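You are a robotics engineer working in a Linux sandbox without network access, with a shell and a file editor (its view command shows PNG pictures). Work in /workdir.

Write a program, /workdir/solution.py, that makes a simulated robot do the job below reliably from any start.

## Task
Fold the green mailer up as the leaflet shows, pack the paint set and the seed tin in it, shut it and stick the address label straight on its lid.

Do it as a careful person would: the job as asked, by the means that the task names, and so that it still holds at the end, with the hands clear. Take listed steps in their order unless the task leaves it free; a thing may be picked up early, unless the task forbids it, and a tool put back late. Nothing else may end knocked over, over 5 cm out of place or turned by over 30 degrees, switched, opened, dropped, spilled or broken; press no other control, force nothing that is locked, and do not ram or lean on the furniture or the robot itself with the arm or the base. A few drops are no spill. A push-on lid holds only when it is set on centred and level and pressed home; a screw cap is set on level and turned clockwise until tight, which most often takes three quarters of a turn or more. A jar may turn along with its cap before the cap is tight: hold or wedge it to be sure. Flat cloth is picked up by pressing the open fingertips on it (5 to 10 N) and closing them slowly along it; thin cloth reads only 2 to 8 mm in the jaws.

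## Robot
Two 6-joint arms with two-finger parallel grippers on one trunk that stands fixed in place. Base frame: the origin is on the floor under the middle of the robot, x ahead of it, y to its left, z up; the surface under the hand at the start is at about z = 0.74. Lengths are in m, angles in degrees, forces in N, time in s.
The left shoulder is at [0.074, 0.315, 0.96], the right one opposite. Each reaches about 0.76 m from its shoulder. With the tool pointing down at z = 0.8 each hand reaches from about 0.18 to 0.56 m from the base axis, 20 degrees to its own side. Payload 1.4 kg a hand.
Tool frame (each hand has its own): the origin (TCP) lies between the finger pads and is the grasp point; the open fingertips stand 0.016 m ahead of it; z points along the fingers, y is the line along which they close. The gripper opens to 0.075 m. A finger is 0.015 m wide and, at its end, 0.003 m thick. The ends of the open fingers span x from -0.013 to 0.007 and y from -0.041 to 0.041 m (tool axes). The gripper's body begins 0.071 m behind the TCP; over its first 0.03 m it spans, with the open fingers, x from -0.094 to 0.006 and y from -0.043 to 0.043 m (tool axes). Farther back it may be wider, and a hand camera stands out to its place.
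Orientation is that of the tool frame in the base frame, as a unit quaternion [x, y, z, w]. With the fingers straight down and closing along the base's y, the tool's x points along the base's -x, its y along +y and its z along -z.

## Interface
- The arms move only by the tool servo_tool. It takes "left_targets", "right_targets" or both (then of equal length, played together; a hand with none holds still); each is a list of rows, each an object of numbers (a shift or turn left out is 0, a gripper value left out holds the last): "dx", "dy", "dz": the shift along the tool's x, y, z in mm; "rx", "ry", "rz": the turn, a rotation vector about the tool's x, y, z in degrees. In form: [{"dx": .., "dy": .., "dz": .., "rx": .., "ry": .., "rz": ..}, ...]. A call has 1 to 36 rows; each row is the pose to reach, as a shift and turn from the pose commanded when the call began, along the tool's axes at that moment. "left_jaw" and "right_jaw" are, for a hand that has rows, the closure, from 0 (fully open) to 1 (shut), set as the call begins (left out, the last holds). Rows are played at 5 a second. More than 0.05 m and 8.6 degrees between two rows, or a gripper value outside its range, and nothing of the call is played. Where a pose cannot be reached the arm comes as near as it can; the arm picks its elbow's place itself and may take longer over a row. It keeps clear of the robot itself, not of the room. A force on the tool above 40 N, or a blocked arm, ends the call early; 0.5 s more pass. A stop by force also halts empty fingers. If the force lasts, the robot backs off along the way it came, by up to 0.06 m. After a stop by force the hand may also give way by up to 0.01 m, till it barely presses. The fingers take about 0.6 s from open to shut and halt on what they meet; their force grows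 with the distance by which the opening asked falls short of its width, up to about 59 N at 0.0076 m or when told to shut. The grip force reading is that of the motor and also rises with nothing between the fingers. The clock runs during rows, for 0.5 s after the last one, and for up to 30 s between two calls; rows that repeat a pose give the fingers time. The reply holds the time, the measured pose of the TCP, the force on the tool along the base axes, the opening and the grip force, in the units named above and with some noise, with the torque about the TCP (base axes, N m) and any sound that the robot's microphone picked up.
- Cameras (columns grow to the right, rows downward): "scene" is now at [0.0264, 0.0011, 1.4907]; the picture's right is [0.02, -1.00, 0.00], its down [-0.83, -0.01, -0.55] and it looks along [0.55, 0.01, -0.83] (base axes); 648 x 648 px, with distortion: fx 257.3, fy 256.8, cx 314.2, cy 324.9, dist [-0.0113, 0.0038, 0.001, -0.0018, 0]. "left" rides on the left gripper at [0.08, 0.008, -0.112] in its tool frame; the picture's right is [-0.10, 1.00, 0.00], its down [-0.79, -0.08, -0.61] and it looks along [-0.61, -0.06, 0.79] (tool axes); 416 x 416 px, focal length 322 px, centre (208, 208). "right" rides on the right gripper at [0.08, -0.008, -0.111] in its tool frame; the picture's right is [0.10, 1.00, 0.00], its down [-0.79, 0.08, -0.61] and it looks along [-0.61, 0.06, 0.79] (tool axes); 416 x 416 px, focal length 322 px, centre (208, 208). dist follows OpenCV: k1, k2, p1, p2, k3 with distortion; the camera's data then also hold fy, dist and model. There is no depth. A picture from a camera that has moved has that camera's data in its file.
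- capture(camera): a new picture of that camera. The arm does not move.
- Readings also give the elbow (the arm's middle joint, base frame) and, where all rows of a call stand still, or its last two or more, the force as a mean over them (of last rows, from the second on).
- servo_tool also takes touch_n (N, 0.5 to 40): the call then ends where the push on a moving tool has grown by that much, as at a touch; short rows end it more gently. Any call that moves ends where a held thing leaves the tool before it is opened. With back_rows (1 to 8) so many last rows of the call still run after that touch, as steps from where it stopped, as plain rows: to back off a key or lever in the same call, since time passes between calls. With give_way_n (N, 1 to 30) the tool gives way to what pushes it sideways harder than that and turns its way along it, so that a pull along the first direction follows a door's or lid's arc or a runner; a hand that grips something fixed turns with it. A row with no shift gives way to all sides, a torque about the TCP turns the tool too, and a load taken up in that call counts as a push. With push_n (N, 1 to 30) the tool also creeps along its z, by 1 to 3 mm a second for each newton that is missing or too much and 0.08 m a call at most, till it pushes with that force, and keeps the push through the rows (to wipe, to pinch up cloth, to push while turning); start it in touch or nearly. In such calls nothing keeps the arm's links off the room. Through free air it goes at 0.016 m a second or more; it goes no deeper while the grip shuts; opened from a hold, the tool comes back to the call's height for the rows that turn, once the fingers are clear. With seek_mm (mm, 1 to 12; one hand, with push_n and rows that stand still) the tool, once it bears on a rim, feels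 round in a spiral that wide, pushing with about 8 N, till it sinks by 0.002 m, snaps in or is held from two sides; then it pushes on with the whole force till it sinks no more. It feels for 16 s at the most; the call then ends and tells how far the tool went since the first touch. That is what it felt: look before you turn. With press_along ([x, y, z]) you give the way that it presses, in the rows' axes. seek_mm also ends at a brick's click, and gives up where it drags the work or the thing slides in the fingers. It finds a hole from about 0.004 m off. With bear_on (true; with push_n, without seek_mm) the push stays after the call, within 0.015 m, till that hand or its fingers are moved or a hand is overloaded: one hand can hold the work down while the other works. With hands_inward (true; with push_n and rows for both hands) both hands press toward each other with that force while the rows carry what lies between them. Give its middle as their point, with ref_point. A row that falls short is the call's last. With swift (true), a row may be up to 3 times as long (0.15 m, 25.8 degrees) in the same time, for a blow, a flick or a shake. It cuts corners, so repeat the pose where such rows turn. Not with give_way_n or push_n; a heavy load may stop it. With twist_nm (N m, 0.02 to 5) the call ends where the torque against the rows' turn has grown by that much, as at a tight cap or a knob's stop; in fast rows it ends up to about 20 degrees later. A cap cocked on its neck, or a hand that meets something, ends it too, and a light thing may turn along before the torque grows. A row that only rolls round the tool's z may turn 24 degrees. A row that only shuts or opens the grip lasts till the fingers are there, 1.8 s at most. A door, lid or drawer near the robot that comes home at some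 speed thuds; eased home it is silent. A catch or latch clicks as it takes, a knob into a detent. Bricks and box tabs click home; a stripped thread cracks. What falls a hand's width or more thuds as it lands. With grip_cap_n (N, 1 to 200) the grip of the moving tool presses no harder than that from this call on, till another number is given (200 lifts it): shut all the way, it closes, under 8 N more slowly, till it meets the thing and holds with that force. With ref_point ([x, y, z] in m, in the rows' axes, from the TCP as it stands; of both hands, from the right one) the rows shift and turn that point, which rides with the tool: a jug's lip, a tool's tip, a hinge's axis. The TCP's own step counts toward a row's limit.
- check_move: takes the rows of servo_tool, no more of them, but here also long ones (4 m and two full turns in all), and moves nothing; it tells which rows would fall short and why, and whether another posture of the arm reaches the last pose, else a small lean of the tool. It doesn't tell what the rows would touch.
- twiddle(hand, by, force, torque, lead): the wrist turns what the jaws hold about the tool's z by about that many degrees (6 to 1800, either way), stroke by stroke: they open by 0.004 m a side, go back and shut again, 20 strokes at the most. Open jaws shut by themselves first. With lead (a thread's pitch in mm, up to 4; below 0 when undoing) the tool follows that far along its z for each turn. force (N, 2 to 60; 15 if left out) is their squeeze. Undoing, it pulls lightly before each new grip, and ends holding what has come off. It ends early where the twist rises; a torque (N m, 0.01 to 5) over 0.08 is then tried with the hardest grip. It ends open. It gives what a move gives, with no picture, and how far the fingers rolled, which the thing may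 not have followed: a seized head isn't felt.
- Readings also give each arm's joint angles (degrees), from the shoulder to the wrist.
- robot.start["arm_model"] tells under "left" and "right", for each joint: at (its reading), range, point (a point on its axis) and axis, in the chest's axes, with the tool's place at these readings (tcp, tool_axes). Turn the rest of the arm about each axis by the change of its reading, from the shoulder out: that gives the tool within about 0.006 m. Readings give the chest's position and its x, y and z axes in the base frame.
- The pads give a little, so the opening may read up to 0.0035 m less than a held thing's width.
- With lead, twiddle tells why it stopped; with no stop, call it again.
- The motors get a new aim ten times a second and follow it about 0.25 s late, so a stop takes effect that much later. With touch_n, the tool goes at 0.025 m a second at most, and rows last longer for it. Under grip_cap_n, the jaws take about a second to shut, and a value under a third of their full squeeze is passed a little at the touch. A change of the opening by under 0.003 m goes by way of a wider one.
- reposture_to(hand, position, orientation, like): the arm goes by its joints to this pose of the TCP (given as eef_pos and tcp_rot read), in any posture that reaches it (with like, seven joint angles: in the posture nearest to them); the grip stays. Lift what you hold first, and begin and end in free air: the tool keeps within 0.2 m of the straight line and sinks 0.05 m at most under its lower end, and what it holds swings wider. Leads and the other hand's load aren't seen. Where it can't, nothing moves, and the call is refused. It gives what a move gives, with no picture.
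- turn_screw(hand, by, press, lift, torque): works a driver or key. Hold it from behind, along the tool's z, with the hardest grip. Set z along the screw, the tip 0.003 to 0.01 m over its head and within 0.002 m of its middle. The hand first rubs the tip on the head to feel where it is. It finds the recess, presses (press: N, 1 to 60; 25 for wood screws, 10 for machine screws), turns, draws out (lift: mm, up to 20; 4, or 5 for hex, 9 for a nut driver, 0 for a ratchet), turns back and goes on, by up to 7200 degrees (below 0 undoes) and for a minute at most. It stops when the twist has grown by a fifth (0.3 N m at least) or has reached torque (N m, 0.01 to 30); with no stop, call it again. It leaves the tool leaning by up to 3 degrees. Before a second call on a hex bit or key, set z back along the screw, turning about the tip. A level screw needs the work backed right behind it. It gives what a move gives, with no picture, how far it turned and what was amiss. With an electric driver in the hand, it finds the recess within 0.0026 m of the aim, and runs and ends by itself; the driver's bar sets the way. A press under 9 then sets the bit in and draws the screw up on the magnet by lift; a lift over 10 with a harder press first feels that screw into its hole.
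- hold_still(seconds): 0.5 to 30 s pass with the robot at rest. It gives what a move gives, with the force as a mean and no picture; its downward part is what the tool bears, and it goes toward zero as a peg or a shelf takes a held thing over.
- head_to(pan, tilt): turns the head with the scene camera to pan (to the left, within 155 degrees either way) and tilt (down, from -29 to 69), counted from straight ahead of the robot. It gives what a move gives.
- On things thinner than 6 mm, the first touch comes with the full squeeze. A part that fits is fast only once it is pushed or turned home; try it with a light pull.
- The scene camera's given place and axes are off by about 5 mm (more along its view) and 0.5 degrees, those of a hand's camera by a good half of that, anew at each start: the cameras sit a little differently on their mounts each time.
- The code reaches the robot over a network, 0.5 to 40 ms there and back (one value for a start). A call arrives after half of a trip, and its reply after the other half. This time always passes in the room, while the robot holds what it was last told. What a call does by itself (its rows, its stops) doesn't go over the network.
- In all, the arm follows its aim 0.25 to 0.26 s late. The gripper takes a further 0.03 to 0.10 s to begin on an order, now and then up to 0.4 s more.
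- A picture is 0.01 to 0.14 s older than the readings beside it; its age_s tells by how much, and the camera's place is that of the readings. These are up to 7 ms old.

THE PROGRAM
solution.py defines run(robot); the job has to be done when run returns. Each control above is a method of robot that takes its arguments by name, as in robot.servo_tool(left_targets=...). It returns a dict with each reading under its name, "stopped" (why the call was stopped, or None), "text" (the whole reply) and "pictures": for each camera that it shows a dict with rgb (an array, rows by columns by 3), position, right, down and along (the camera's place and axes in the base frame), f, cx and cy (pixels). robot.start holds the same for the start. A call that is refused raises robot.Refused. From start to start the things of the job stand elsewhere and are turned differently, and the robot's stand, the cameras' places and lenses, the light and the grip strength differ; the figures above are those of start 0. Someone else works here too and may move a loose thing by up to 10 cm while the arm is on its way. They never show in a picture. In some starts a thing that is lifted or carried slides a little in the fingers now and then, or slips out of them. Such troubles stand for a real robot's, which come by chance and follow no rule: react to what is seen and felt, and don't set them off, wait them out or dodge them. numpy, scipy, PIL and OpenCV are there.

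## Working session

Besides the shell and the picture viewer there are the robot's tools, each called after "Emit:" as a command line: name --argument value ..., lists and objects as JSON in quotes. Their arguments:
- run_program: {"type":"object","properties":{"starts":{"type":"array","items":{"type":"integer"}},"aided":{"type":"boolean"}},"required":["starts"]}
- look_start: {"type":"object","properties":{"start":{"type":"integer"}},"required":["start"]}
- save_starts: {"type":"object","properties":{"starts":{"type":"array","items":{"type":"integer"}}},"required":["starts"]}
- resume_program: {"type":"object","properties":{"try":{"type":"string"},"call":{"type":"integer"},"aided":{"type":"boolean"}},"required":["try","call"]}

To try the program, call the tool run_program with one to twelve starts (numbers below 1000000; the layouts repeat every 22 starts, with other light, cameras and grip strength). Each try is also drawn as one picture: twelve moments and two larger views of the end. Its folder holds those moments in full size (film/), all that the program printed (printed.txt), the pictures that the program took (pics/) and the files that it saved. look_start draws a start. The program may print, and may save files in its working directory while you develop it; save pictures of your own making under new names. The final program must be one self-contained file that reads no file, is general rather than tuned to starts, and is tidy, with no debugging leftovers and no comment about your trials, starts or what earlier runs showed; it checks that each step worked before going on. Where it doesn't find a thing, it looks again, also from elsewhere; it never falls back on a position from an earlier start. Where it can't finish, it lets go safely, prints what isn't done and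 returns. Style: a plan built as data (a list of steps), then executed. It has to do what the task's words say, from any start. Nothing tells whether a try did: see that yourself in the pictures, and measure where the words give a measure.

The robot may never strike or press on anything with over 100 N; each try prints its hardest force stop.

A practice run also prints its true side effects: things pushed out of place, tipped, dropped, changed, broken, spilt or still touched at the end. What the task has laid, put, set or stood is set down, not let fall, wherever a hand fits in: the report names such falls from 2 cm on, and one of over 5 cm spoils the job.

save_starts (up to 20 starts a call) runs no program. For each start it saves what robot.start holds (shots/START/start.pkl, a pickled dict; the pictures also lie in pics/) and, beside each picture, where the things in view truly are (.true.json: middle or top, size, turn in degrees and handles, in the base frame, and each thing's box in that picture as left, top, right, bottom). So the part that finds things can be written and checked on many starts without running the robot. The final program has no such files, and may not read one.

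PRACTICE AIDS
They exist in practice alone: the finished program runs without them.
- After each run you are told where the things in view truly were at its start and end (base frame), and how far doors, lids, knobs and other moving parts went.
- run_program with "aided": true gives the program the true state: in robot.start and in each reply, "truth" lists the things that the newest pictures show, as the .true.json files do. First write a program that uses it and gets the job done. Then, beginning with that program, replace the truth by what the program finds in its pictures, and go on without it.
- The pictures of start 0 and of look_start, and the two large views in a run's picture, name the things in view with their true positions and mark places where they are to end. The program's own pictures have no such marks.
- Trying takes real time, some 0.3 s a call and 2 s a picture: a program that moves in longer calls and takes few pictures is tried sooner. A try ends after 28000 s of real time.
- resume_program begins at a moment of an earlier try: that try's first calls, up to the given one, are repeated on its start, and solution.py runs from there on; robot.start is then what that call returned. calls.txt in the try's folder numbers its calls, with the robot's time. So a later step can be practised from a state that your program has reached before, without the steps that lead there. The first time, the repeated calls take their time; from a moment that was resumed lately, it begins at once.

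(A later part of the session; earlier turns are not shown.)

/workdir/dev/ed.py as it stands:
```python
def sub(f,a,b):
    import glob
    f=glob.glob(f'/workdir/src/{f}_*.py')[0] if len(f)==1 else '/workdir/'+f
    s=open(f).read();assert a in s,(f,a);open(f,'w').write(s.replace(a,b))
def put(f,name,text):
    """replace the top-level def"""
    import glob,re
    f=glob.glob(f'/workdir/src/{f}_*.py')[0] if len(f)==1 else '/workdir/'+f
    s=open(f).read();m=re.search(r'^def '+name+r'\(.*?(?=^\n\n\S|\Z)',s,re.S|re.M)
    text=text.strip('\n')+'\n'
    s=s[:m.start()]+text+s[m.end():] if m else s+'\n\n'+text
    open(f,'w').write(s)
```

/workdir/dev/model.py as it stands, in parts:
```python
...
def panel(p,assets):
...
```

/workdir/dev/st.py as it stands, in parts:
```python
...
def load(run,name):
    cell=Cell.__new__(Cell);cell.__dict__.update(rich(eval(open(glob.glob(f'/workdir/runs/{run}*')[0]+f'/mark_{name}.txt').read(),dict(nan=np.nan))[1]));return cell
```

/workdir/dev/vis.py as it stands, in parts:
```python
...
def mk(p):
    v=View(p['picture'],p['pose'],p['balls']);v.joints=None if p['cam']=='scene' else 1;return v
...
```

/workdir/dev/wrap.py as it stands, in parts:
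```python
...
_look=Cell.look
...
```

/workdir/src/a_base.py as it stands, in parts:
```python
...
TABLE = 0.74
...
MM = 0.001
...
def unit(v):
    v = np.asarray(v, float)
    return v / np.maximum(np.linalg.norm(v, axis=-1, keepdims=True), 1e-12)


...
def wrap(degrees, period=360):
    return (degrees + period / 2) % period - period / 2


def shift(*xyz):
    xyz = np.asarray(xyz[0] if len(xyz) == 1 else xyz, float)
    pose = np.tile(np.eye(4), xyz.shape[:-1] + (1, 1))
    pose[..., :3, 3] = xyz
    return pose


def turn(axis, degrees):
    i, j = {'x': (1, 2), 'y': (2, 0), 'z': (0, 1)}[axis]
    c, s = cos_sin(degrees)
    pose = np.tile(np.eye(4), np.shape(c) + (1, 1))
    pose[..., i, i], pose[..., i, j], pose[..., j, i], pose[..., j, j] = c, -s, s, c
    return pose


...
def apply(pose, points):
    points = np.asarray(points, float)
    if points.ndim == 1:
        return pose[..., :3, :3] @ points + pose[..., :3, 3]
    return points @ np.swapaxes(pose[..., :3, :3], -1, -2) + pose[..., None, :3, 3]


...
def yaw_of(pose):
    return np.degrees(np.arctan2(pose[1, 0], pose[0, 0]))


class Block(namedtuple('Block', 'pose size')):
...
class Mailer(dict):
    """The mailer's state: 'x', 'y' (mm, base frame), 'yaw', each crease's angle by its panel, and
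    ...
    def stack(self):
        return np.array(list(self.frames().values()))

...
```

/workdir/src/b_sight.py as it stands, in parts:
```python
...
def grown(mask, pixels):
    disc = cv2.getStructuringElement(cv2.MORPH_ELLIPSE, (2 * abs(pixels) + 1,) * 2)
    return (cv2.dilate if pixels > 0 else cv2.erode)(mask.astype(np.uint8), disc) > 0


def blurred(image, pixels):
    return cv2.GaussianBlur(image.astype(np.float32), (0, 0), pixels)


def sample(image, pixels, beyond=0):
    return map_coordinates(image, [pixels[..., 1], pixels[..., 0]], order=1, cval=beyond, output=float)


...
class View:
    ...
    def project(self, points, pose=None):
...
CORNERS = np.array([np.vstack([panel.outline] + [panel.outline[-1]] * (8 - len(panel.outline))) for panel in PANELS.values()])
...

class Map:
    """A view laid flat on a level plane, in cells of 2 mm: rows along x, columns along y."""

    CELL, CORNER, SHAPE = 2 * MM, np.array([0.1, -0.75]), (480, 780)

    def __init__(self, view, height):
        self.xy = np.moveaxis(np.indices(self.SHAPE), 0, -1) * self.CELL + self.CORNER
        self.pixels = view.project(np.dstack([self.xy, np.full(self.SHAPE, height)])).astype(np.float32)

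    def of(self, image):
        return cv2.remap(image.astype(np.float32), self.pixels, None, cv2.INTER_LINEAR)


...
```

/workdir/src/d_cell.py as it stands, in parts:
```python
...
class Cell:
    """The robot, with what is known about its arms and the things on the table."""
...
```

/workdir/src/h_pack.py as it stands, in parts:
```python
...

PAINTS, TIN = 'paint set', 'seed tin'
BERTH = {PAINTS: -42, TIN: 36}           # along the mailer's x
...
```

View /workdir/tmp/a.png

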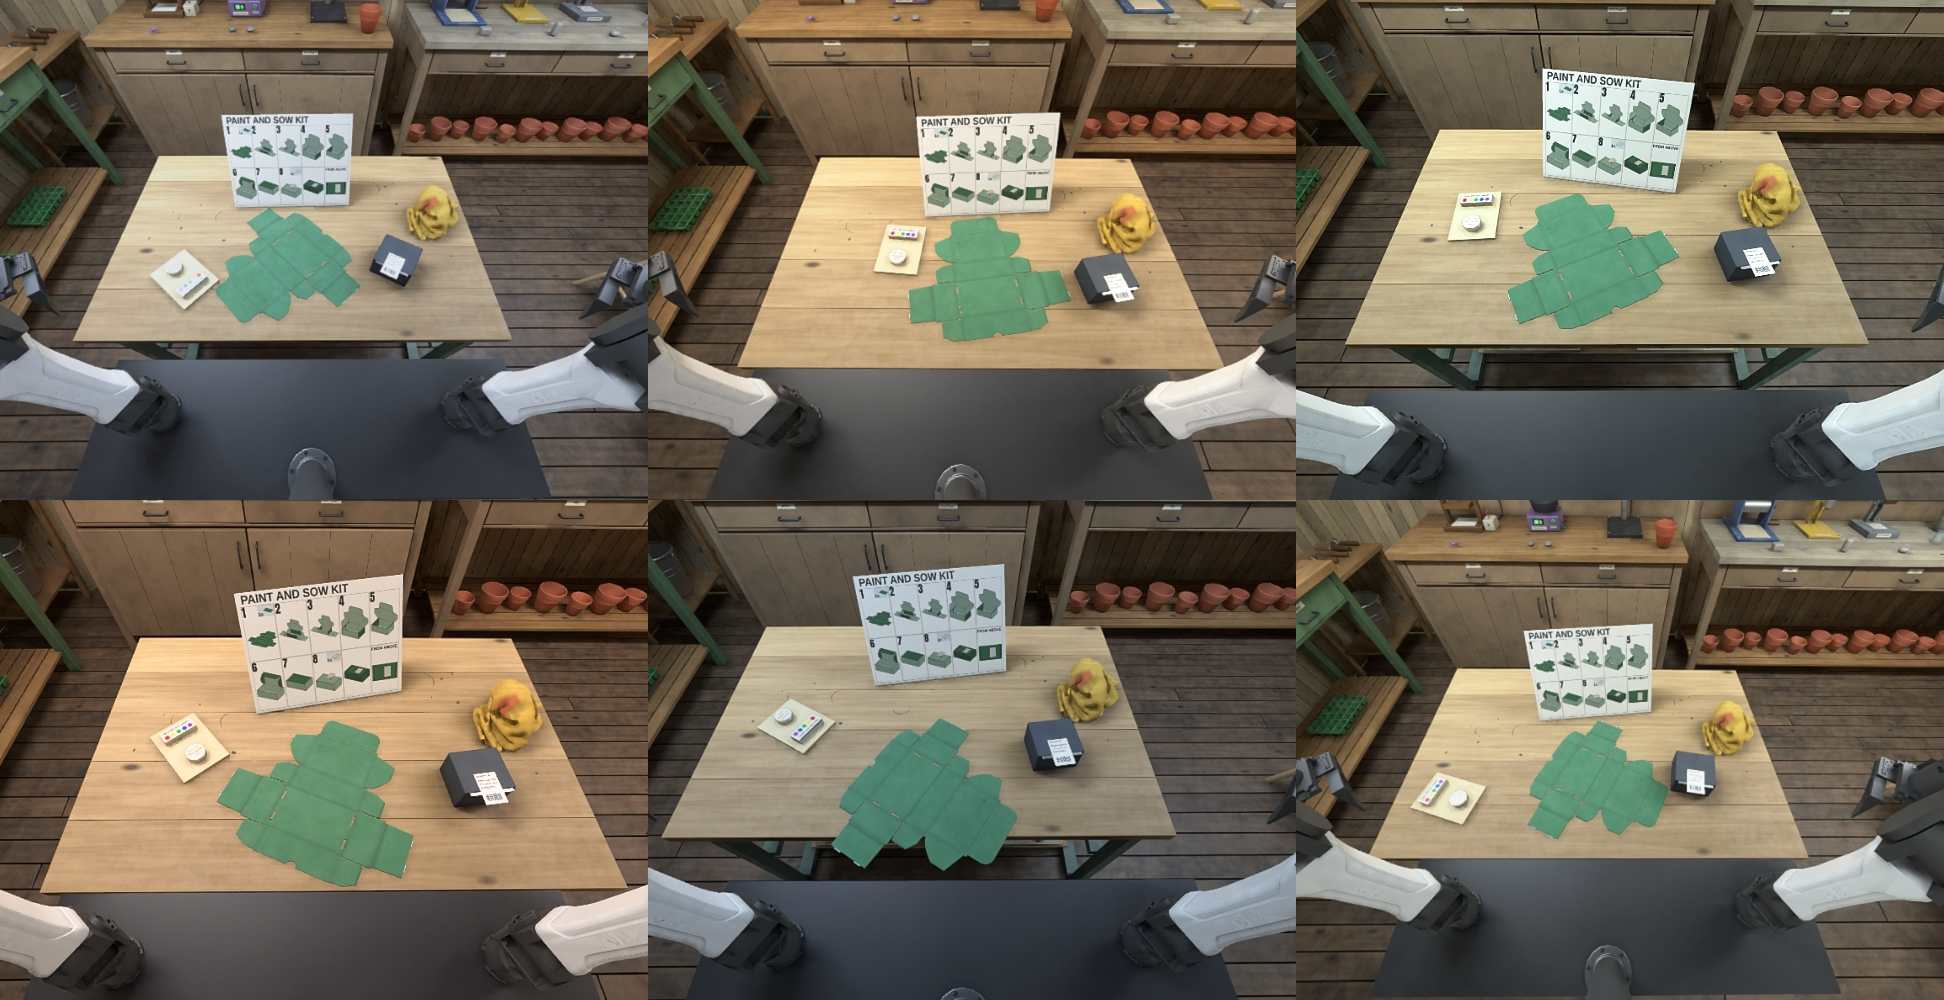

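```bash
cd /workdir && cat > dev/data.py <<'E'
import sys,json
_a=sys.argv;sys.argv=['x'];exec(open('/workdir/dev/vis.py').read());sys.argv=_a
class R0:
    def __init__(s,n): s.start=pickle.load(open(f'/workdir/shots/{n}/start.pkl','rb'))
    def capture(s,camera): return s.start
def start_view(n,cam='scene'):
    c=Cell(R0(n));return c,_look(c,cam)
def things(n):
    T={}
    for k in (n%22,n%22+22):
      for f in glob.glob(f'/workdir/shots/{k}/pics/*.true.json'):
        for t in json.load(open(f))['things']: T[t['name']]=t
    return T
def pics(run):
    return pickle.load(open(glob.glob(f'/workdir/runs/{run}')[0]+'/views.pkl','rb'))
E
python3 - <<'E'
exec(open('/workdir/dev/data.py').read())
for n in range(22):
    T=things(n);print(n,[k for k in T if 'green' not in k])
for k,t in things(16).items():
    if 'green' not in k: print(t)
for r in ('067*','065*','069_start4'):
  for p in pics(r):
    if 'mailer leaflet' in p['truth']: print(p['truth']['mailer leaflet']);break
rows=[]
for d in sorted(glob.glob('runs/069*')):
    v=mk(pics(d[5:])[0]);L=np.log(v.rgb+10);a=L[...,0]-L[...,2];b=L[...,0]-L[...,1]
    w=(v.light>0.6*np.percentile(v.light,95))&~v.green;a0,b0=np.median(a[w]),np.median(b[w]);print(d,a0,b0)
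    rows.append(np.vstack([np.clip((a0-a)/0.45,0,1)[120:460,40:600],np.clip((b0-b)/0.16,0,1)[120:460,40:600]])*255)
cv2.imwrite('tmp/a.png',np.vstack([np.hstack(rows[:3]),np.hstack(rows[3:])]))
E
```

```text
0 ['paint set', 'seed tin', 'address label', 'label feeder', 'yellow painting shirt']
1 ['paint set', 'seed tin', 'address label', 'gift board', 'label feeder']
2 ['paint set', 'seed tin', 'address label']
3 ['paint set', 'seed tin', 'address label', 'label feeder']
4 ['paint set', 'seed tin', 'address label', 'gift board']
5 ['paint set', 'seed tin', 'address label', 'gift board', 'label feeder']
6 ['paint set', 'seed tin', 'address label']
7 ['seed tin', 'label feeder']
8 ['paint set', 'seed tin', 'address label', 'gift board']
9 ['paint set', 'seed tin', 'address label']
10 ['paint set', 'seed tin', 'address label', 'label feeder']
11 ['paint set', 'seed tin']
12 ['paint set', 'seed tin', 'address label']
13 ['paint set', 'seed tin', 'address label', 'label feeder', 'gift board', 'yellow painting shirt']
14 ['paint set', 'seed tin', 'address label', 'gift board']
15 ['paint set', 'seed tin', 'address label']
16 ['paint set', 'seed tin', 'address label', 'label feeder', 'gift board']
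17 ['seed tin', 'address label']
18 ['paint set', 'seed tin', 'address label', 'label feeder', 'yellow painting shirt', 'gift board']
19 ['paint set', 'seed tin', 'address label']
20 ['paint set', 'seed tin', 'address label', 'gift board']
21 ['paint set', 'seed tin', 'address label']
{'name': 'paint set', 'centre': [0.459, 0.448, 0.758], 'size': [0.09, 0.034, 0.018], 'yaw': 6.0, 'tilt': 0, 'foot_top_z': [0.749, 0.767], 'box': [408, 125, 416, 183]}
{'name': 'seed tin', 'centre': [0.468, 0.358, 0.758], 'size': [0.05, 0.05, 0.018], 'yaw': 6.0, 'tilt': 0, 'foot_top_z': [0.749, 0.767], 'box': [325, 139, 376, 185]}
{'name': 'address label', 'centre': [0.467, -0.293, 0.815], 'size': [0.05, 0.076, 0.0], 'yaw': -100.0, 'tilt': 0, 'foot_top_z': [0.815, 0.816]}
{'name': 'label feeder', 'centre': [0.511, -0.301, 0.777], 'size': [0.12, 0.118, 0.075], 'yaw': -100.0, 'tilt': 0, 'foot_top_z': [0.74, 0.815]}
{'name': 'gift board', 'centre': [0.464, 0.4, 0.744], 'size': [0.13, 0.18, 0.009], 'yaw': 6.0, 'tilt': 0, 'foot_top_z': [0.74, 0.749], 'box': [299, 84, 416, 204]}
{'name': 'mailer leaflet', 'centre': [0.881, 0.059, 0.873], 'size': [0.42, 0.193, 0.265], 'yaw': -90.0, 'tilt': 0, 'foot_top_z': [0.74, 1.005]}
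{'name': 'mailer leaflet', 'centre': [0.881, 0.059, 0.873], 'size': [0.42, 0.193, 0.265], 'yaw': -90.0, 'tilt': 0, 'foot_top_z': [0.74, 1.005]}
runs/069_start1 0.2123065 0.06447601
runs/069_start10 0.4104042 0.14508748
runs/069_start11 0.28440022 0.06968045
runs/069_start19 0.45407438 0.19240761
runs/069_start2 0.20333195 0.06324339
runs/069_start4 0.30029583 0.08417845[ WARN:0@0.561] global loadsave.cpp:1063 imwrite_ Unsupported depth image for selected encoder is fallbacked to CV_8U.
```

View /workdir/tmp/a.png

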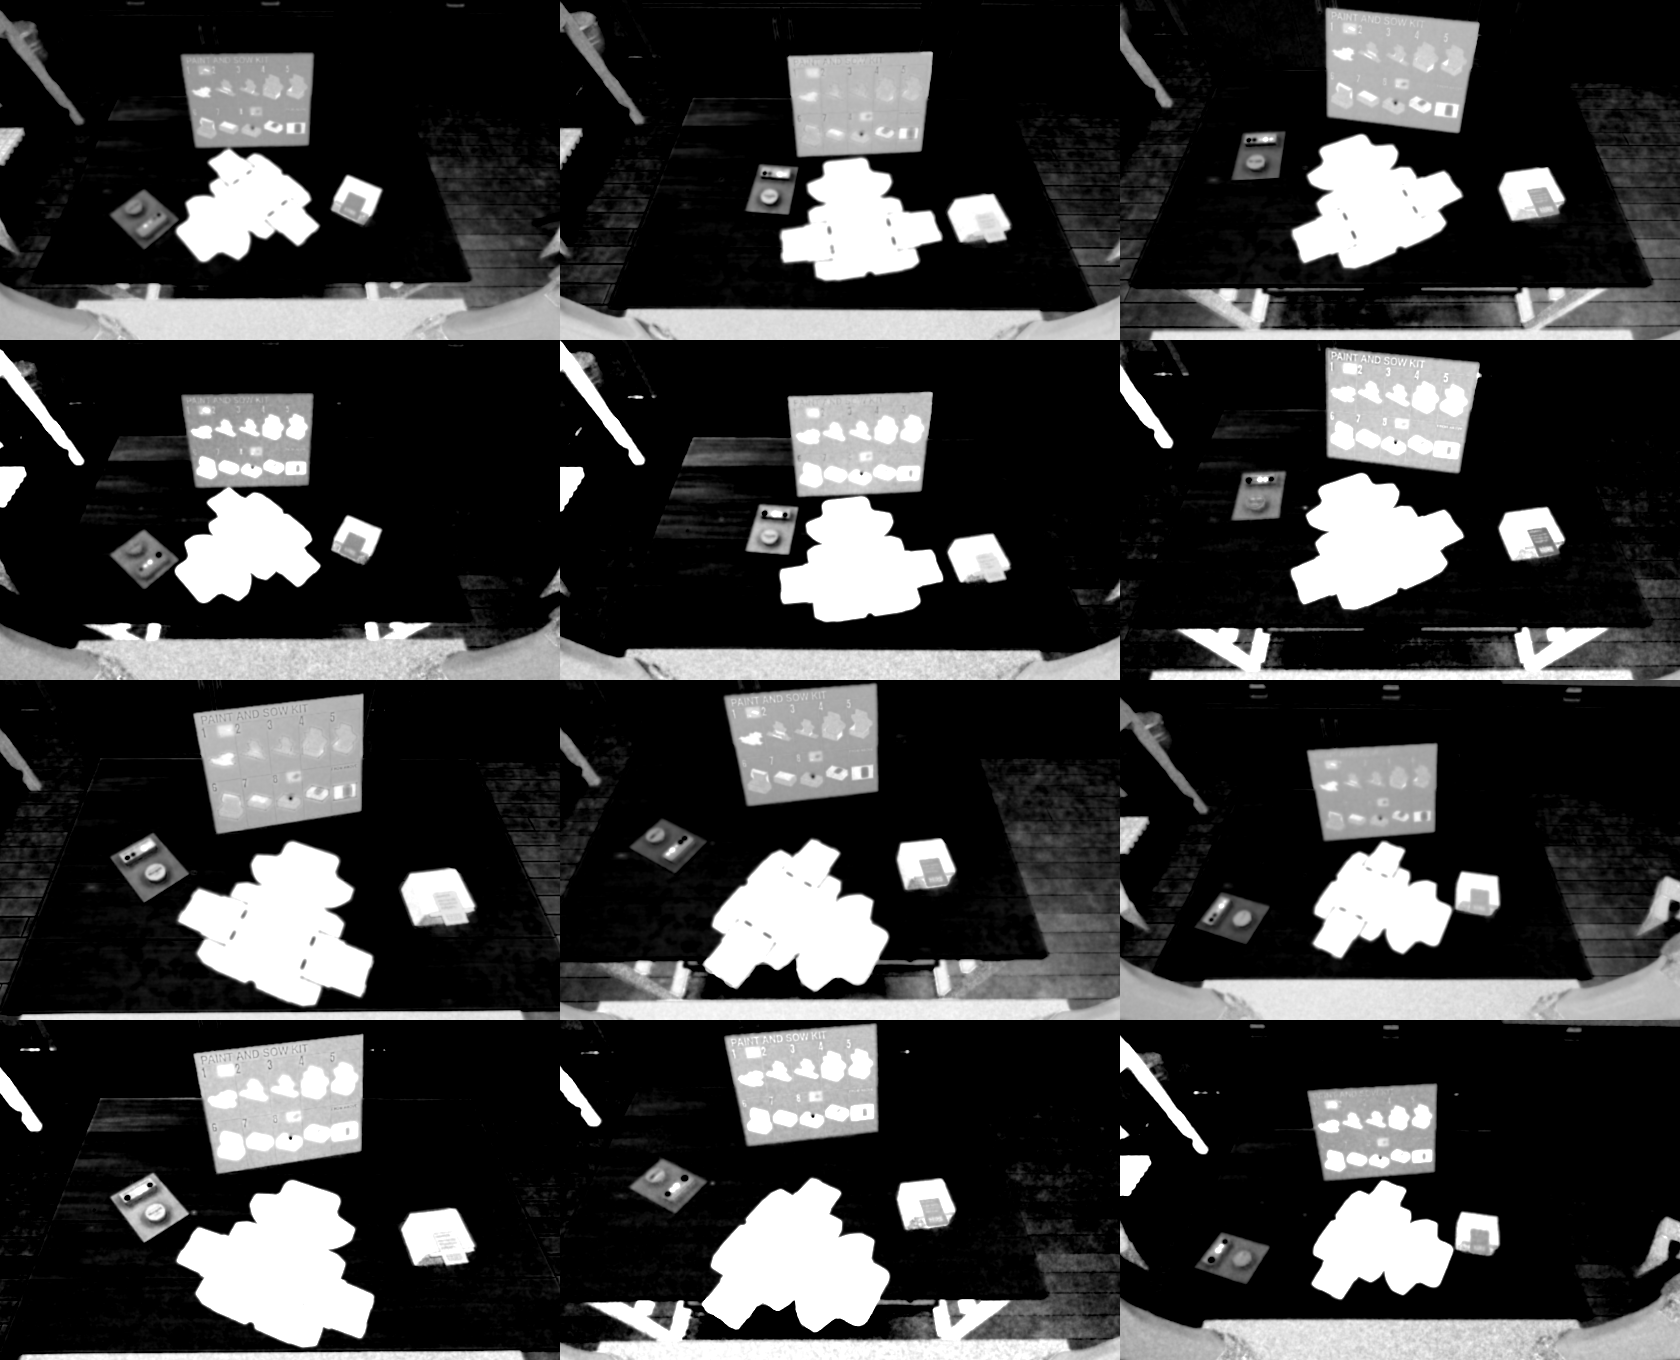

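```bash
cd /workdir && python3 - <<'E'
exec(open('/workdir/dev/data.py').read())
P=pics('069_start4')[-2:]+pics('069_start1')[-2:]+[p for p in pics('059*')+pics('060*') if p['cam']=='left' and ('paint set' in p['fresh'] or 'seed tin' in p['fresh'])][:9:2]+[p for p in pics('065*') if p['cam']=='right'][:1]
ims=[]
for p in P[:10]:
    v=mk(p);L=np.log(v.rgb+10);a=L[...,0]-L[...,2]
    w=(v.light>0.5*np.percentile(v.light,95))&~v.green;a0=np.percentile(a[w],70)
    ims.append(cv2.resize(np.vstack([p['picture']['rgb'][...,::-1],np.dstack([np.clip((a0-a)/0.6,0,1)*255]*3).astype(np.uint8)]),(300,600)))
cv2.imwrite('tmp/a.png',np.vstack([np.hstack(ims[:5]),np.hstack(ims[5:])]))
E
```

```text
(no output)
```

View /workdir/tmp/a.png

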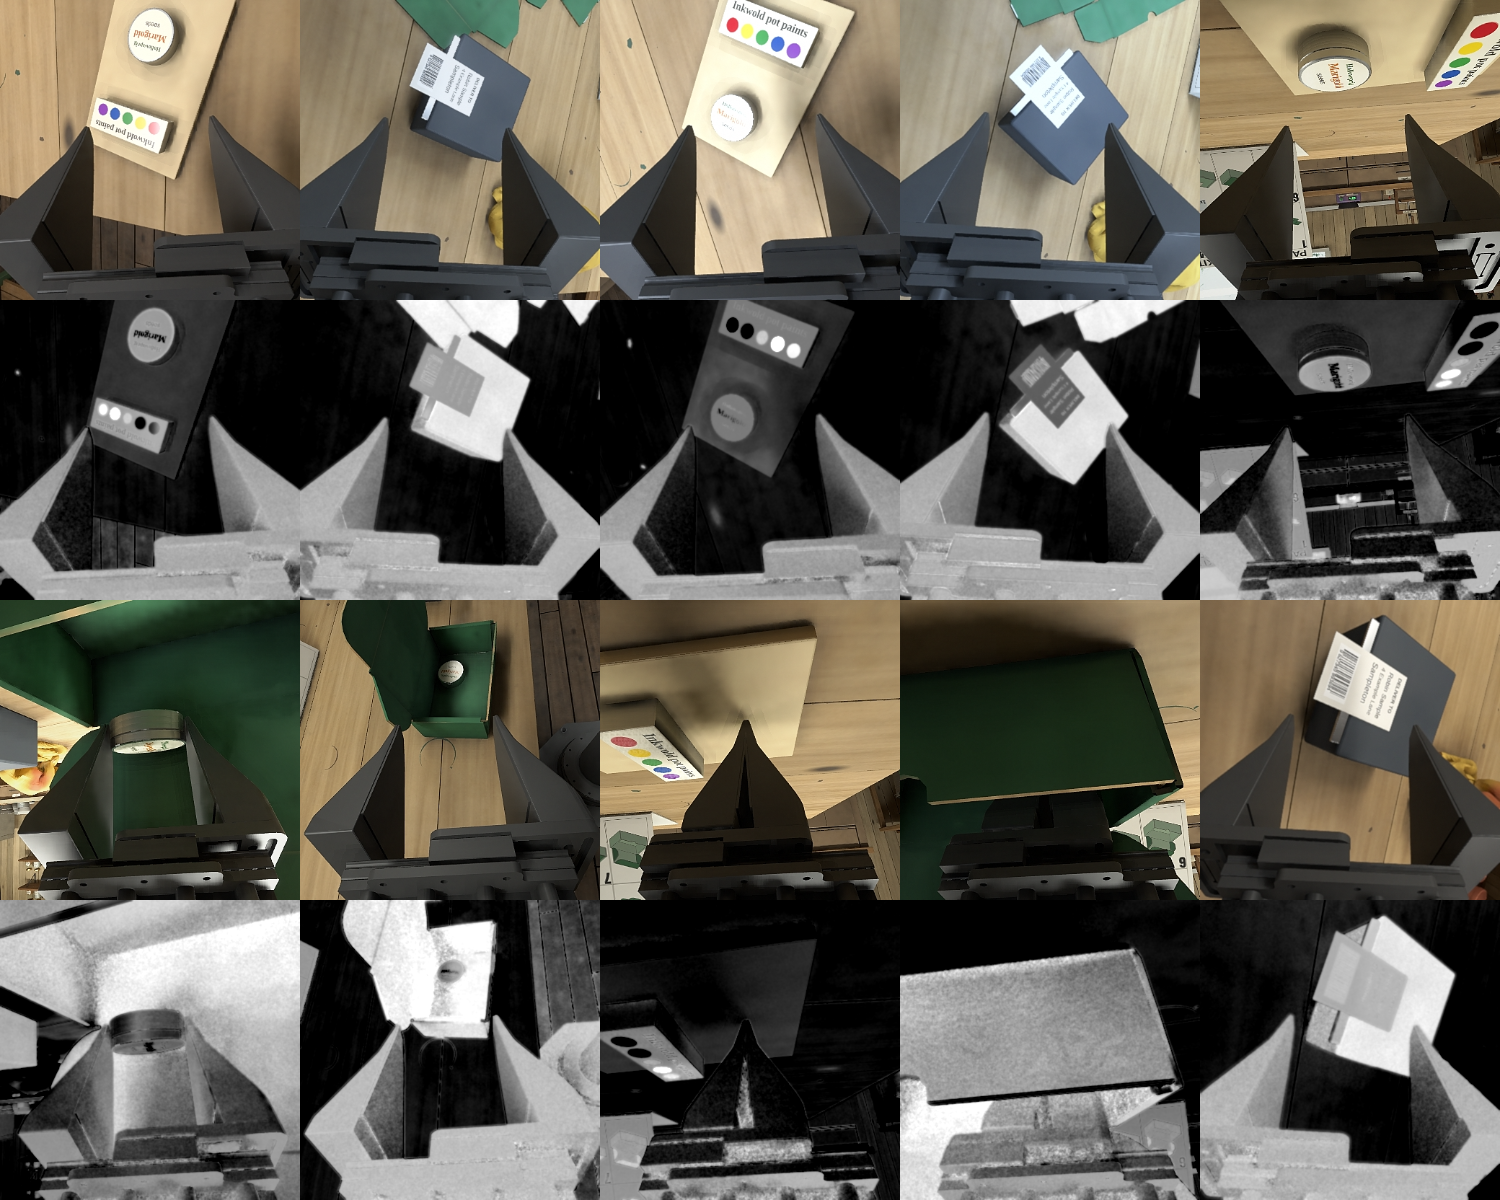

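```bash
cd /workdir && python3 - <<'E'
s=open('src/b_sight.py').read()
s=s[:s.index('\n\nclass Map:')]
open('src/b_sight.py','w').write(s)
E
cat > src/c_things.py <<'E'


# ------------------------------------------------------------------------- things on the table

PAINTS, TIN, LABEL, BOARD, FEEDER = 'paint set', 'seed tin', 'label', 'board', 'feeder'
SIZES = {name: np.array(size) * MM for name, size in {
    PAINTS: (90, 34, 18), TIN: (50, 50, 18), LABEL: (50, 76, 0), BOARD: (130, 180, 9), FEEDER: (120, 118, 75)}.items()}


def rectangle(length, width):
    return np.array([(1, 1, 0), (-1, 1, 0), (-1, -1, 0), (1, -1, 0)]) * (length / 2, width / 2, 0)


class Map:
    """A view laid flat on a level square round a point: rows along x, columns along y."""

    def __init__(self, view, centre, reach, cell):
        steps = np.arange(-reach, reach, cell)
        self.cell, self.points = cell, np.stack(np.meshgrid(steps, steps, 0, indexing='ij'), -1)[:, :, 0] + centre
        self.pixels = view.project(self.points).astype(np.float32)
        self.seen = self.of(1 - view.hidden) > 0.99

    def of(self, image):
        return cv2.remap(image.astype(np.float32), self.pixels, None, cv2.INTER_LINEAR)

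    def rims(self, image, faint):
        """A layer that sums, over any area, to the length of its rim along which the image falls outwards."""
        slope = np.array(np.gradient(blurred(self.of(image), 0.8))) * grown(self.seen, -3)
        slope /= np.linalg.norm(slope, axis=0) + faint * self.cell / MM
        return -(np.gradient(slope[0], axis=0) + np.gradient(slope[1], axis=1)) * self.cell

    def find(self, layer, polygons, yaws):
        """The pose at which the polygons cover most of the layer, and how much that is."""
        half = int(np.linalg.norm(polygons, axis=-1).max() / self.cell) + 2
        layer, best = cv2.copyMakeBorder(layer.astype(np.float32), *[half] * 4, cv2.BORDER_CONSTANT), (None, -np.inf)
        for yaw in yaws:
            stencil = np.zeros((8 * half + 4,) * 2, np.float32)
            for polygon in polygons:
                corners = 4 * (apply(turn('z', yaw), polygon)[:, 1::-1] / self.cell + half) + 1.5
                cv2.fillConvexPoly(stencil, np.round(corners * 8).astype(np.int32), 1, shift=3)
            stencil = cv2.resize(stencil, None, fx=0.25, fy=0.25, interpolation=cv2.INTER_AREA)
            _, covered, _, (column, row) = cv2.minMaxLoc(cv2.matchTemplate(layer, stencil, cv2.TM_CCORR))
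            if covered > best[1]:
                best = shift(self.points[row, column]) @ turn('z', yaw), covered
        return best


def find_blank(view):
    """The flat mailer, or None."""
    table, panels = Map(view, (0.5, 0, TABLE), 0.65, 4 * MM), apply(Mailer().stack(), CORNERS) * (1, 1, 0)
    pose, green = table.find(table.of(view.green) * table.cell ** 2, panels, range(-180, 180, 3))
    if green > 0.85 * sum(cv2.contourArea(panel[:, :2].astype(np.float32)) for panel in panels):
        return Mailer(x=pose[0, 3] / MM, y=pose[1, 3] / MM, yaw=yaw_of(pose))
    return None


def find_thing(view, name, top, reach, layer=None):
    """The thing whose pale top lies within reach of the point `top` and at its height, or None."""
    size = SIZES[name]
    outline = apply(turn('z', np.arange(0, 360, 10)), (23.5 * MM, 0, 0)) if name == TIN else rectangle(*size[:2])
    image, faint = layer or (np.log(view.rgb[..., 2] + 10), 0.012 if view.joints is None else 0.03)
    pose = shift(top)
    for cell, span, yaws in ((2 * MM, reach, range(0, 180, 4)), (0.5 * MM, 8 * MM, np.arange(-4, 4.1, 0.5))):
        flat = Map(view, pose[:3, 3], span + np.linalg.norm(size) / 2, cell)
        pose, rim = flat.find(flat.rims(image, faint), [outline], [0] if name == TIN else yaw_of(pose) + np.array(yaws))
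    find_thing.score = rim / cv2.arcLength(outline[:, :2].astype(np.float32), True)
    return Block(pose @ shift(0, 0, -size[2] / 2), size) if rim > 0.3 * cv2.arcLength(outline[:, :2].astype(np.float32), True) else None


def find_label(view, top, reach):
    """The label, with its y towards the feeder that it juts from, or None."""
    label = find_thing(view, LABEL, top, reach)
    if label is None:
        return None
    behind = rectangle(0.07, 0.02) + (0, 0.075, 0)
    return Block(min((label.pose, label.pose @ turn('z', 180)),
                     key=lambda pose: sample(view.light, view.project(apply(pose, behind)), 255).sum()), label.size)


def find_surroundings(view):
    """The x of the table's near edge, and the things on the table by name; None for those not found."""
    table = Map(view, (0.5, 0, TABLE), 0.7, 2 * MM)
    x, y, _ = np.moveaxis(table.points, -1, 0)
    middle = (np.abs(x - 0.55) < 0.15) & (np.abs(y) < 0.55) & table.seen & (table.of(view.green) < 0.5)
    paleness = np.log((view.rgb[..., 2] + 10) / (view.rgb[..., 0] + 10))
    paleness -= np.median(table.of(paleness)[middle])
    bright = (view.light > 0.5 * np.median(table.of(view.light)[middle])) & ~view.green
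    wood = table.of(bright & (np.abs(paleness) < 0.15)) * table.seen
    edge = x[(wood.sum(1) > 0.35 * table.seen.sum(1) + 30).argmax(), 0]

    white = grown(grown(bright & (paleness > 0.18), 5), -5)
    foot, length = table.find(np.gradient(table.of(white), axis=0) * table.seen * (x > 0.5) * table.cell,
                              [rectangle(0.008, 0.42)], range(-40, 41))
    things = {'leaflet': Block(foot @ turn('y', 20) @ shift(0.05, 0, 0.14), (0.1, 0.44, 0.32)) if length > 0.3 else None}
    yellow = grown(table.of(bright & (paleness < -0.4)) * (x > edge) > 0.5, -4)
    count, patches, stats, _ = cv2.connectedComponentsWithStats(grown(yellow, 8).astype(np.uint8))
    if count > 1:
        centre, size, yaw = cv2.minAreaRect(table.points[patches == 1 + stats[1:, -1].argmax(), :2].astype(np.float32))
        things['shirt'] = Block(shift(*centre, TABLE) @ turn('z', yaw), (*size, 0.14))

    view.hidden = np.maximum(view.hidden, grown(view.green, 1) & grown(grown(view.green, -3), 5))
    things[BOARD] = find_thing(view, BOARD, (0.5, 0, TABLE + SIZES[BOARD][2]), 0.6, (paleness.clip(0, 0.15) * bright, 0.003))
    things[LABEL] = find_label(view, (0.5, 0, TABLE + SIZES[FEEDER][2]), 0.55)
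    for name in (PAINTS, TIN):
        things[name] = things[BOARD] and find_thing(view, name, apply(things[BOARD].pose, (0, 0, 0.0225)), 0.12)
    return edge, things
E
sed -i "s/^PAINTS, TIN = 'paint set', 'seed tin'$//" src/h_pack.py
cat > dev/t20.py <<'E'
exec(open('/workdir/dev/data.py').read())
_f=find_thing;SC={}
def find_thing(v,n,*a):
    r=_f(v,n,*a);SC[n]=find_thing.score;return r
NM={PAINTS:'paint set',TIN:'seed tin',LABEL:'address label',BOARD:'gift board'}
V=[(int(d.split('start')[1]),mk(pics(d[5:])[0])) for d in sorted(glob.glob('runs/069*'))]+[(n,start_view(n)[1]) for n in range(24)]
out={}
for n,v in V:
    t=time.time();m=find_blank(v);edge,B=find_surroundings(v);T=things(n);g=np.array([m['x'],m['y']])-np.array(T['green mailer']['centre'][:2])*1000 if m else 0
    s=f"{n} {time.time()-t:.1f}s {bool(m)} edge {edge:.3f} leaf {B['leaflet'] and (apply(B['leaflet'].pose,(-.05,0,-.14))[:2]*1000).round()} {B['leaflet'] and round(yaw_of(B['leaflet'].pose))} "
    for k,nm in NM.items():
        s+=f"| {k[0]} {SC[k]:.2f} "
        if B[k] and nm in T: s+=f"{((B[k].pose[:2,3]-T[nm]['centre'][:2])*1000-g).round().astype(int)}"+('' if k==TIN else f"{wrap(yaw_of(B[k].pose)-T[nm]['yaw'],360 if k==LABEL else 180):.0f}")
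    print(s,B.get('shirt') and (B['shirt'].pose[:2,3]*100).round())
E
python3 dev/t20.py
```

```text
1 2.0s True edge 0.246 leaf None None | p 0.50 [10 89]-87| s 0.54 [-3  0]| l 0.86 [-2 -7]0| b 0.80 [-4 -1]0 [ 71. -43.]
10 2.0s True edge 0.190 leaf None None | p 0.65 [ 1 -2]-0| s 0.72 [-1 -1]| l 0.85 [-1  0]0| b 0.87  [ 65. -54.]
11 1.8s True edge 0.280 leaf [796.   8.] -10 | p 0.70 [-2  4]-0| s 0.72 [-4  4]| l 0.89 | b 0.87  [ 75. -50.]
19 1.7s True edge 0.188 leaf [706. -50.] 12 | p 0.71 [-1  1]0| s 0.77 [-2  1]| l 0.88 [-1 -2]0| b 0.88  [ 66. -55.]
2 1.7s True edge 0.296 leaf [824.  64.] 9 | p 0.63 [1 3]2| s 0.72 [-2  1]| l 0.90 [2 2]0| b 0.83  [ 77. -40.]
4 1.7s True edge 0.190 leaf [716.  52.] 6 | p 0.67 [-3  8]0| s 0.71 [-3  6]| l 0.88 [-2  1]1| b 0.84 [-3  7]0 [ 65. -43.]
0 2.1s False edge 0.240 leaf None None | p 0.49 [ 40 -95]-88| s 0.50 [-16 -64]| l 0.51 [-319  691]-142| b 0.82  [ 76. -45.]
1 1.9s True edge 0.246 leaf None None | p 0.55 [  60 -612]12| s 0.50 [ -28 -684]| l 0.87 [-4 -6]0| b 0.48 [  62 -673]-83 [ 71. -44.]
2 2.0s True edge 0.296 leaf None None | p 0.46 [ 185 -201]-49| s 0.43 [ 146 -258]| l 0.63 [-253  588]-102| b 0.39  [ 84. -43.]
3 2.1s True edge 0.256 leaf None None | p 0.69 [5 5]1| s 0.71 [4 5]| l 0.60 [ 71 607]154| b 0.85  None
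4 2.1s False edge 0.190 leaf None None | p 0.48 [ -128 -1275]-72| s 0.52 [ -300 -1129]| l 0.48 [-302 -105]-116| b 0.44 [ -217 -1109]18 [ 76. -43.]
5 2.0s True edge 0.236 leaf [766.  30.] 7 | p 0.59 [  53 -577]-2| s 0.54 [  17 -685]| l 0.91 [0 3]0| b 0.53 [  82 -649]-90 [ 70. -44.]
6 2.1s False edge 0.240 leaf None None | p 0.59 | s 0.54 | l 0.56 [-352  -13]51| b 0.28  None
7 2.2s False edge 0.292 leaf None None | p 0.48 | s 0.41 [-488   32]| l 0.63 | b 0.42  [ 78. -47.]
8 2.3s False edge 0.292 leaf None None | p 0.65 [ 0 -8]0| s 0.62 [-2 -7]| l 0.57 [-245  105]-168| b 0.86 [-1 -7]0 [ 79. -47.]
9 2.3s True edge 0.240 leaf None None | p 0.55 [17 -8]1| s 0.54 [-59  -5]| l 0.41 [-512  704]-92| b 0.70  [ 74. -40.]
10 1.9s True edge 0.192 leaf None None | p 0.65 [-2  2]-0| s 0.74 [-4  2]| l 0.57 [-276   48]-162| b 0.89  [ 60. -49.]
11 2.2s False edge 0.280 leaf None None | p 0.69 [-11   4]0| s 0.70 [-12   4]| l 0.64 | b 0.87  [ 78. -52.]
12 2.0s True edge 0.344 leaf None None | p 0.45 [596 117]53| s 0.41 [537 215]| l 0.71 [-319  167]82| b 0.48  None
13 2.1s True edge 0.242 leaf None None | p 0.79 [-1 -6]1| s 0.78 [-3 -8]| l 0.91 [-2  3]0| b 0.85 [-2 -7]0 [ 71. -44.]
14 1.9s False edge 0.236 leaf None None | p 0.61 [-459 -908]53| s 0.44 [-359 -956]| l 0.58 [-359  -22]46| b 0.49 [ -342 -1004]-38 None
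15 2.2s False edge 0.190 leaf None None | p 0.60 [-422  100]-14| s 0.45 [-267  -35]| l 0.59 [-312  -83]-145| b 0.41  None
16 2.2s True edge 0.286 leaf [786.  64.] 0 | p 0.79 [0 3]0| s 0.51 [-34  95]| l 0.92 [2 0]1| b 0.70 [0 3]0 [ 76. -44.]
17 2.3s False edge 0.294 leaf None None | p 0.51 | s 0.46 [-333  -38]| l 0.65 [-267   78]81| b 0.43  None
18 2.0s True edge 0.200 leaf [708. 122.] -10 | p 0.62 [ 3 -3]0| s 0.67 [ 1 -4]| l 0.90 [ 1 -2]0| b 0.86 [ 1 -4]-0 [ 66. -39.]
19 2.0s False edge 0.188 leaf None None | p 0.70 [-1  7]0| s 0.76 [-2  6]| l 0.60 [243 500]-89| b 0.88  None
20 1.8s False edge 0.242 leaf None None | p 0.57 [  15 -106]-88| s 0.52 [-25 -52]| l 0.57 [-333  -14]-140| b 0.61 [3 2]0 None
21 1.9s True edge 0.286 leaf None None | p 0.54 [ -58 -102]-88| s 0.50 [-58 -35]| l 0.59 [-363   31]-152| b 0.83  None
22 1.8s True edge 0.240 leaf [760.  28.] -5 | p 0.65 [ 2 -4]0| s 0.60 [-2 -5]| l 0.89 [-3  5]-0| b 0.87  [ 71. -46.]
23 2.1s True edge 0.238 leaf None None | p 0.42 [-4 -2]3| s 0.35 [-118  -67]| l 0.60 [-344 -142]-104| b 0.44 [-4 -2]-0 None
```

```bash
cd /workdir && python3 - <<'E'
import sys;sys.path.insert(0,'dev')
from ed import *
sub('c',"white = grown(grown(bright & (paleness > 0.18), 5), -5)","white = grown(grown(grown(bright & (paleness > 0.15), -1), 6), -5)")
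E
python3 dev/t20.py | head -6 | cut -c1-60; cat > dev/t21.py <<'E'
exec(open('/workdir/dev/data.py').read())
NM={PAINTS:'paint set',TIN:'seed tin',LABEL:'address label'}
P=pics('069_start4')[-2:]+pics('069_start1')[-2:]+[p for p in pics('059*')+pics('060*')+pics('065*') if p['cam']!='scene']
for p in P:
    v=mk(p);s=''
    for k,nm in NM.items():
        if nm not in p['truth']: continue
        t=p['truth'][nm];top=np.array([*t['centre'][:2],t['foot_top_z'][1]]);px=v.project(top)
        if not(0<px.min() and px.max()<416): continue
        b=(find_thing(v,k,top,0.12) if k!=LABEL else find_label(v,top,0.05))
        s+=f"| {k[0]} {nm in p['fresh']} d{np.linalg.norm(v.pose[:3,3]-top):.2f} el{np.degrees(np.arcsin(unit(v.pose[:3,3]-top)[2])):.0f} {find_thing.score:.2f} "
        if b: s+=f"{((b.pose[:2,3]-top[:2])*1000).round().astype(int)} {wrap(yaw_of(b.pose)-t['yaw'],180):.1f}"
    if s: print(p['n'],p['cam'],s)
E
python3 dev/t21.py
```

```text
1 2.9s True edge 0.246 leaf [754.  82.] 2 | p 0.50 [10 89]-8
10 2.4s True edge 0.190 leaf [694. -82.] 3 | p 0.65 [ 1 -2]-
11 1.8s True edge 0.280 leaf [794.   4.] -10 | p 0.70 [-2  4
19 2.3s True edge 0.188 leaf [704. -46.] 12 | p 0.71 [-1  1]
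2 2.8s True edge 0.296 leaf [822.  66.] 9 | p 0.63 [1 3]2| s
4 2.1s True edge 0.190 leaf [714.  56.] 6 | p 0.67 [-3  8]0|
90 left | p True d0.25 el59 0.51 [-3  1] -0.5| s True d0.25 el58 0.84 [-2  1] 17.0
95 right | l True d0.27 el65 0.85 [-2  9] 0.5
90 left | p True d0.24 el68 0.78 [0 4] 0.0| s True d0.25 el64 0.49 [-3  4] 40.0
95 right | l True d0.26 el65 0.83 [0 3] -0.0
902 left | p True d0.19 el23 0.64 [-8  4] 0.0| s True d0.17 el25 0.81 [-8  4] -6.0
907 left | p True d0.18 el8 0.50 [-9  4] 0.5| s True d0.16 el9 0.36 [ 7 96] -6.0
912 left | s True d0.16 el9 0.32 [ -23 -107] 15.0
917 left | s True d0.16 el9 0.20 
929 left | s True d0.46 el49 0.90 [-10   7] 14.0
930 right | s True d0.41 el51 0.39 [-127   -1] 14.0| l True d0.30 el63 0.18 
933 left | p True d0.20 el35 0.34 [-41  49] 89.5
938 left | p True d0.18 el20 0.60 [-8  6] 1.0
943 left | s True d0.23 el37 0.42 [-41  56] 14.0
948 left | s True d0.20 el18 0.36 [ 56 -44] 14.0
958 left | s True d0.46 el49 0.92 [-9  7] 21.0
959 right | s True d0.41 el52 0.34 [-125   30] 21.0| l True d0.30 el64 0.09 
987 left | s True d0.24 el37 0.39 [ 2 68] 24.0
997 left | s True d0.46 el49 0.91 [-10   6] 24.0
998 right | s True d0.41 el52 0.35 [-120   18] 24.0| l True d0.30 el62 0.17 
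1032 right | s True d0.19 el41 0.44 [-10   8] 24.0
1044 left | s True d0.45 el49 0.91 [-8  7] 33.0
1045 right | s True d0.41 el52 0.34 [-110  -86] 33.0| l True d0.30 el63 0.17 
933 left | p True d0.20 el35 0.32 [-41  48] -90.0
935 left | p True d0.19 el34 0.34 [ 1 54] 89.0
936 left | p True d0.19 el34 0.34 [ 1 54] 89.0
940 left | p True d0.18 el37 0.71 [-7  4] 0.5
946 left | p True d0.15 el22 0.36 [-36 -42] 0.5
951 left | p True d0.15 el22 0.37 [88 91] 24.0| s True d0.23 el38 0.51 [-9  3] 14.0
956 left | p True d0.15 el22 0.40 [111 -98] 88.5| s True d0.19 el18 0.30 [ 73 -64] 14.0
963 right | p True d0.46 el44 0.70 [-6  7] 0.0| s True d0.41 el51 0.51 [-44  89] 16.0| l True d0.30 el64 0.12 
965 right | p True d0.46 el44 0.71 [-6  8] 0.0| s True d0.41 el51 0.51 [-45  84] 16.0| l True d0.30 el64 0.11 
969 left | p True d0.41 el57 0.55 [-118  -65] -82.5| s True d0.46 el49 0.91 [-10   7] 16.0
970 right | p True d0.46 el44 0.86 [-7  8] 0.5| s True d0.41 el51 0.55 [-44  89] 16.0| l True d0.30 el64 0.11 
982 left | p True d0.25 el46 0.35 [76 50] -47.0
985 left | p True d0.26 el47 0.67 [-11   4] 0.5| s True d0.32 el37 0.35 [-17  86] 16.0| l True d0.55 el14 0.15 
988 left | p True d0.26 el47 0.65 [-10   4] 0.0| s True d0.32 el37 0.28 | l True d0.55 el14 0.13 
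991 left | p True d0.26 el48 0.60 [-10   5] 1.0| s True d0.32 el37 0.32 [-22  77] 16.0| l True d0.55 el15 0.14 
994 left | p True d0.26 el49 0.37 [-12  -7] 0.5| s True d0.31 el38 0.30 | l True d0.54 el15 0.22 
997 left | p True d0.25 el51 0.43 [-10   4] -1.0| s True d0.31 el40 0.32 [66 55] 16.0| l True d0.53 el15 0.25 
1000 left | p True d0.25 el53 0.65 [-10   3] 0.0| s True d0.30 el41 0.33 [ 0 83] 16.0| l True d0.52 el16 0.26 
1003 left | p True d0.24 el55 0.81 [-9  4] 0.5| s True d0.30 el43 0.29 | l True d0.52 el16 0.28 
1006 left | p True d0.23 el54 0.62 [-8  4] 0.5| s True d0.28 el42 0.29 
1009 left | p True d0.22 el56 0.54 [-8  4] 0.5| s True d0.27 el43 0.28 
1012 left | p True d0.22 el58 0.49 [-8  4] 0.0| s True d0.26 el44 0.26 
1014 left | p True d0.22 el58 0.48 [-8  4] 0.5| s True d0.26 el44 0.29 
1024 left | p True d0.41 el56 0.52 [-119  -43] -82.5| s True d0.46 el48 0.90 [-11   7] 16.0
1025 right | p True d0.46 el45 0.87 [-6  7] 0.0| s True d0.41 el51 0.56 [ 6 79] 16.0
1036 right | p True d0.33 el31 0.41 [ 11 -20] 83.0| s True d0.26 el40 0.47 [ 2 81] 16.0
1039 right | p True d0.33 el32 0.37 [ 17 -24] -88.5| s True d0.27 el40 0.44 [ 2 81] 16.0
1042 right | p True d0.32 el30 0.43 [ 15 -18] 88.0| s True d0.26 el37 0.37 [ 1 81] 16.0
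1045 right | s True d0.25 el35 0.26 
1048 right | s True d0.25 el35 0.31 [ 0 88] 16.0
1051 right | s True d0.24 el36 0.39 [-9 12] 16.0
1054 right | s True d0.23 el32 0.27 
1057 right | s True d0.22 el35 0.28 
1060 right | s True d0.21 el37 0.28 
1063 right | s True d0.20 el39 0.26 
1083 left | p True d0.41 el56 0.59 [-58 -52] -90.0| s True d0.46 el49 0.92 [-9  7] 20.0
1084 right | p True d0.46 el45 0.88 [-6  7] 1.0| s True d0.41 el52 0.58 [10 82] 20.0| l True d0.30 el63 0.20 
1264 right | l True d0.20 el54 0.59 [-2  4] 0.5
1267 right | l True d0.20 el26 0.67 [-2  5] 1.5
1270 right | l True d0.20 el28 0.61 [-2  7] 1.0
1275 right | l True d0.22 el39 0.79 [-5  4] 0.5
```

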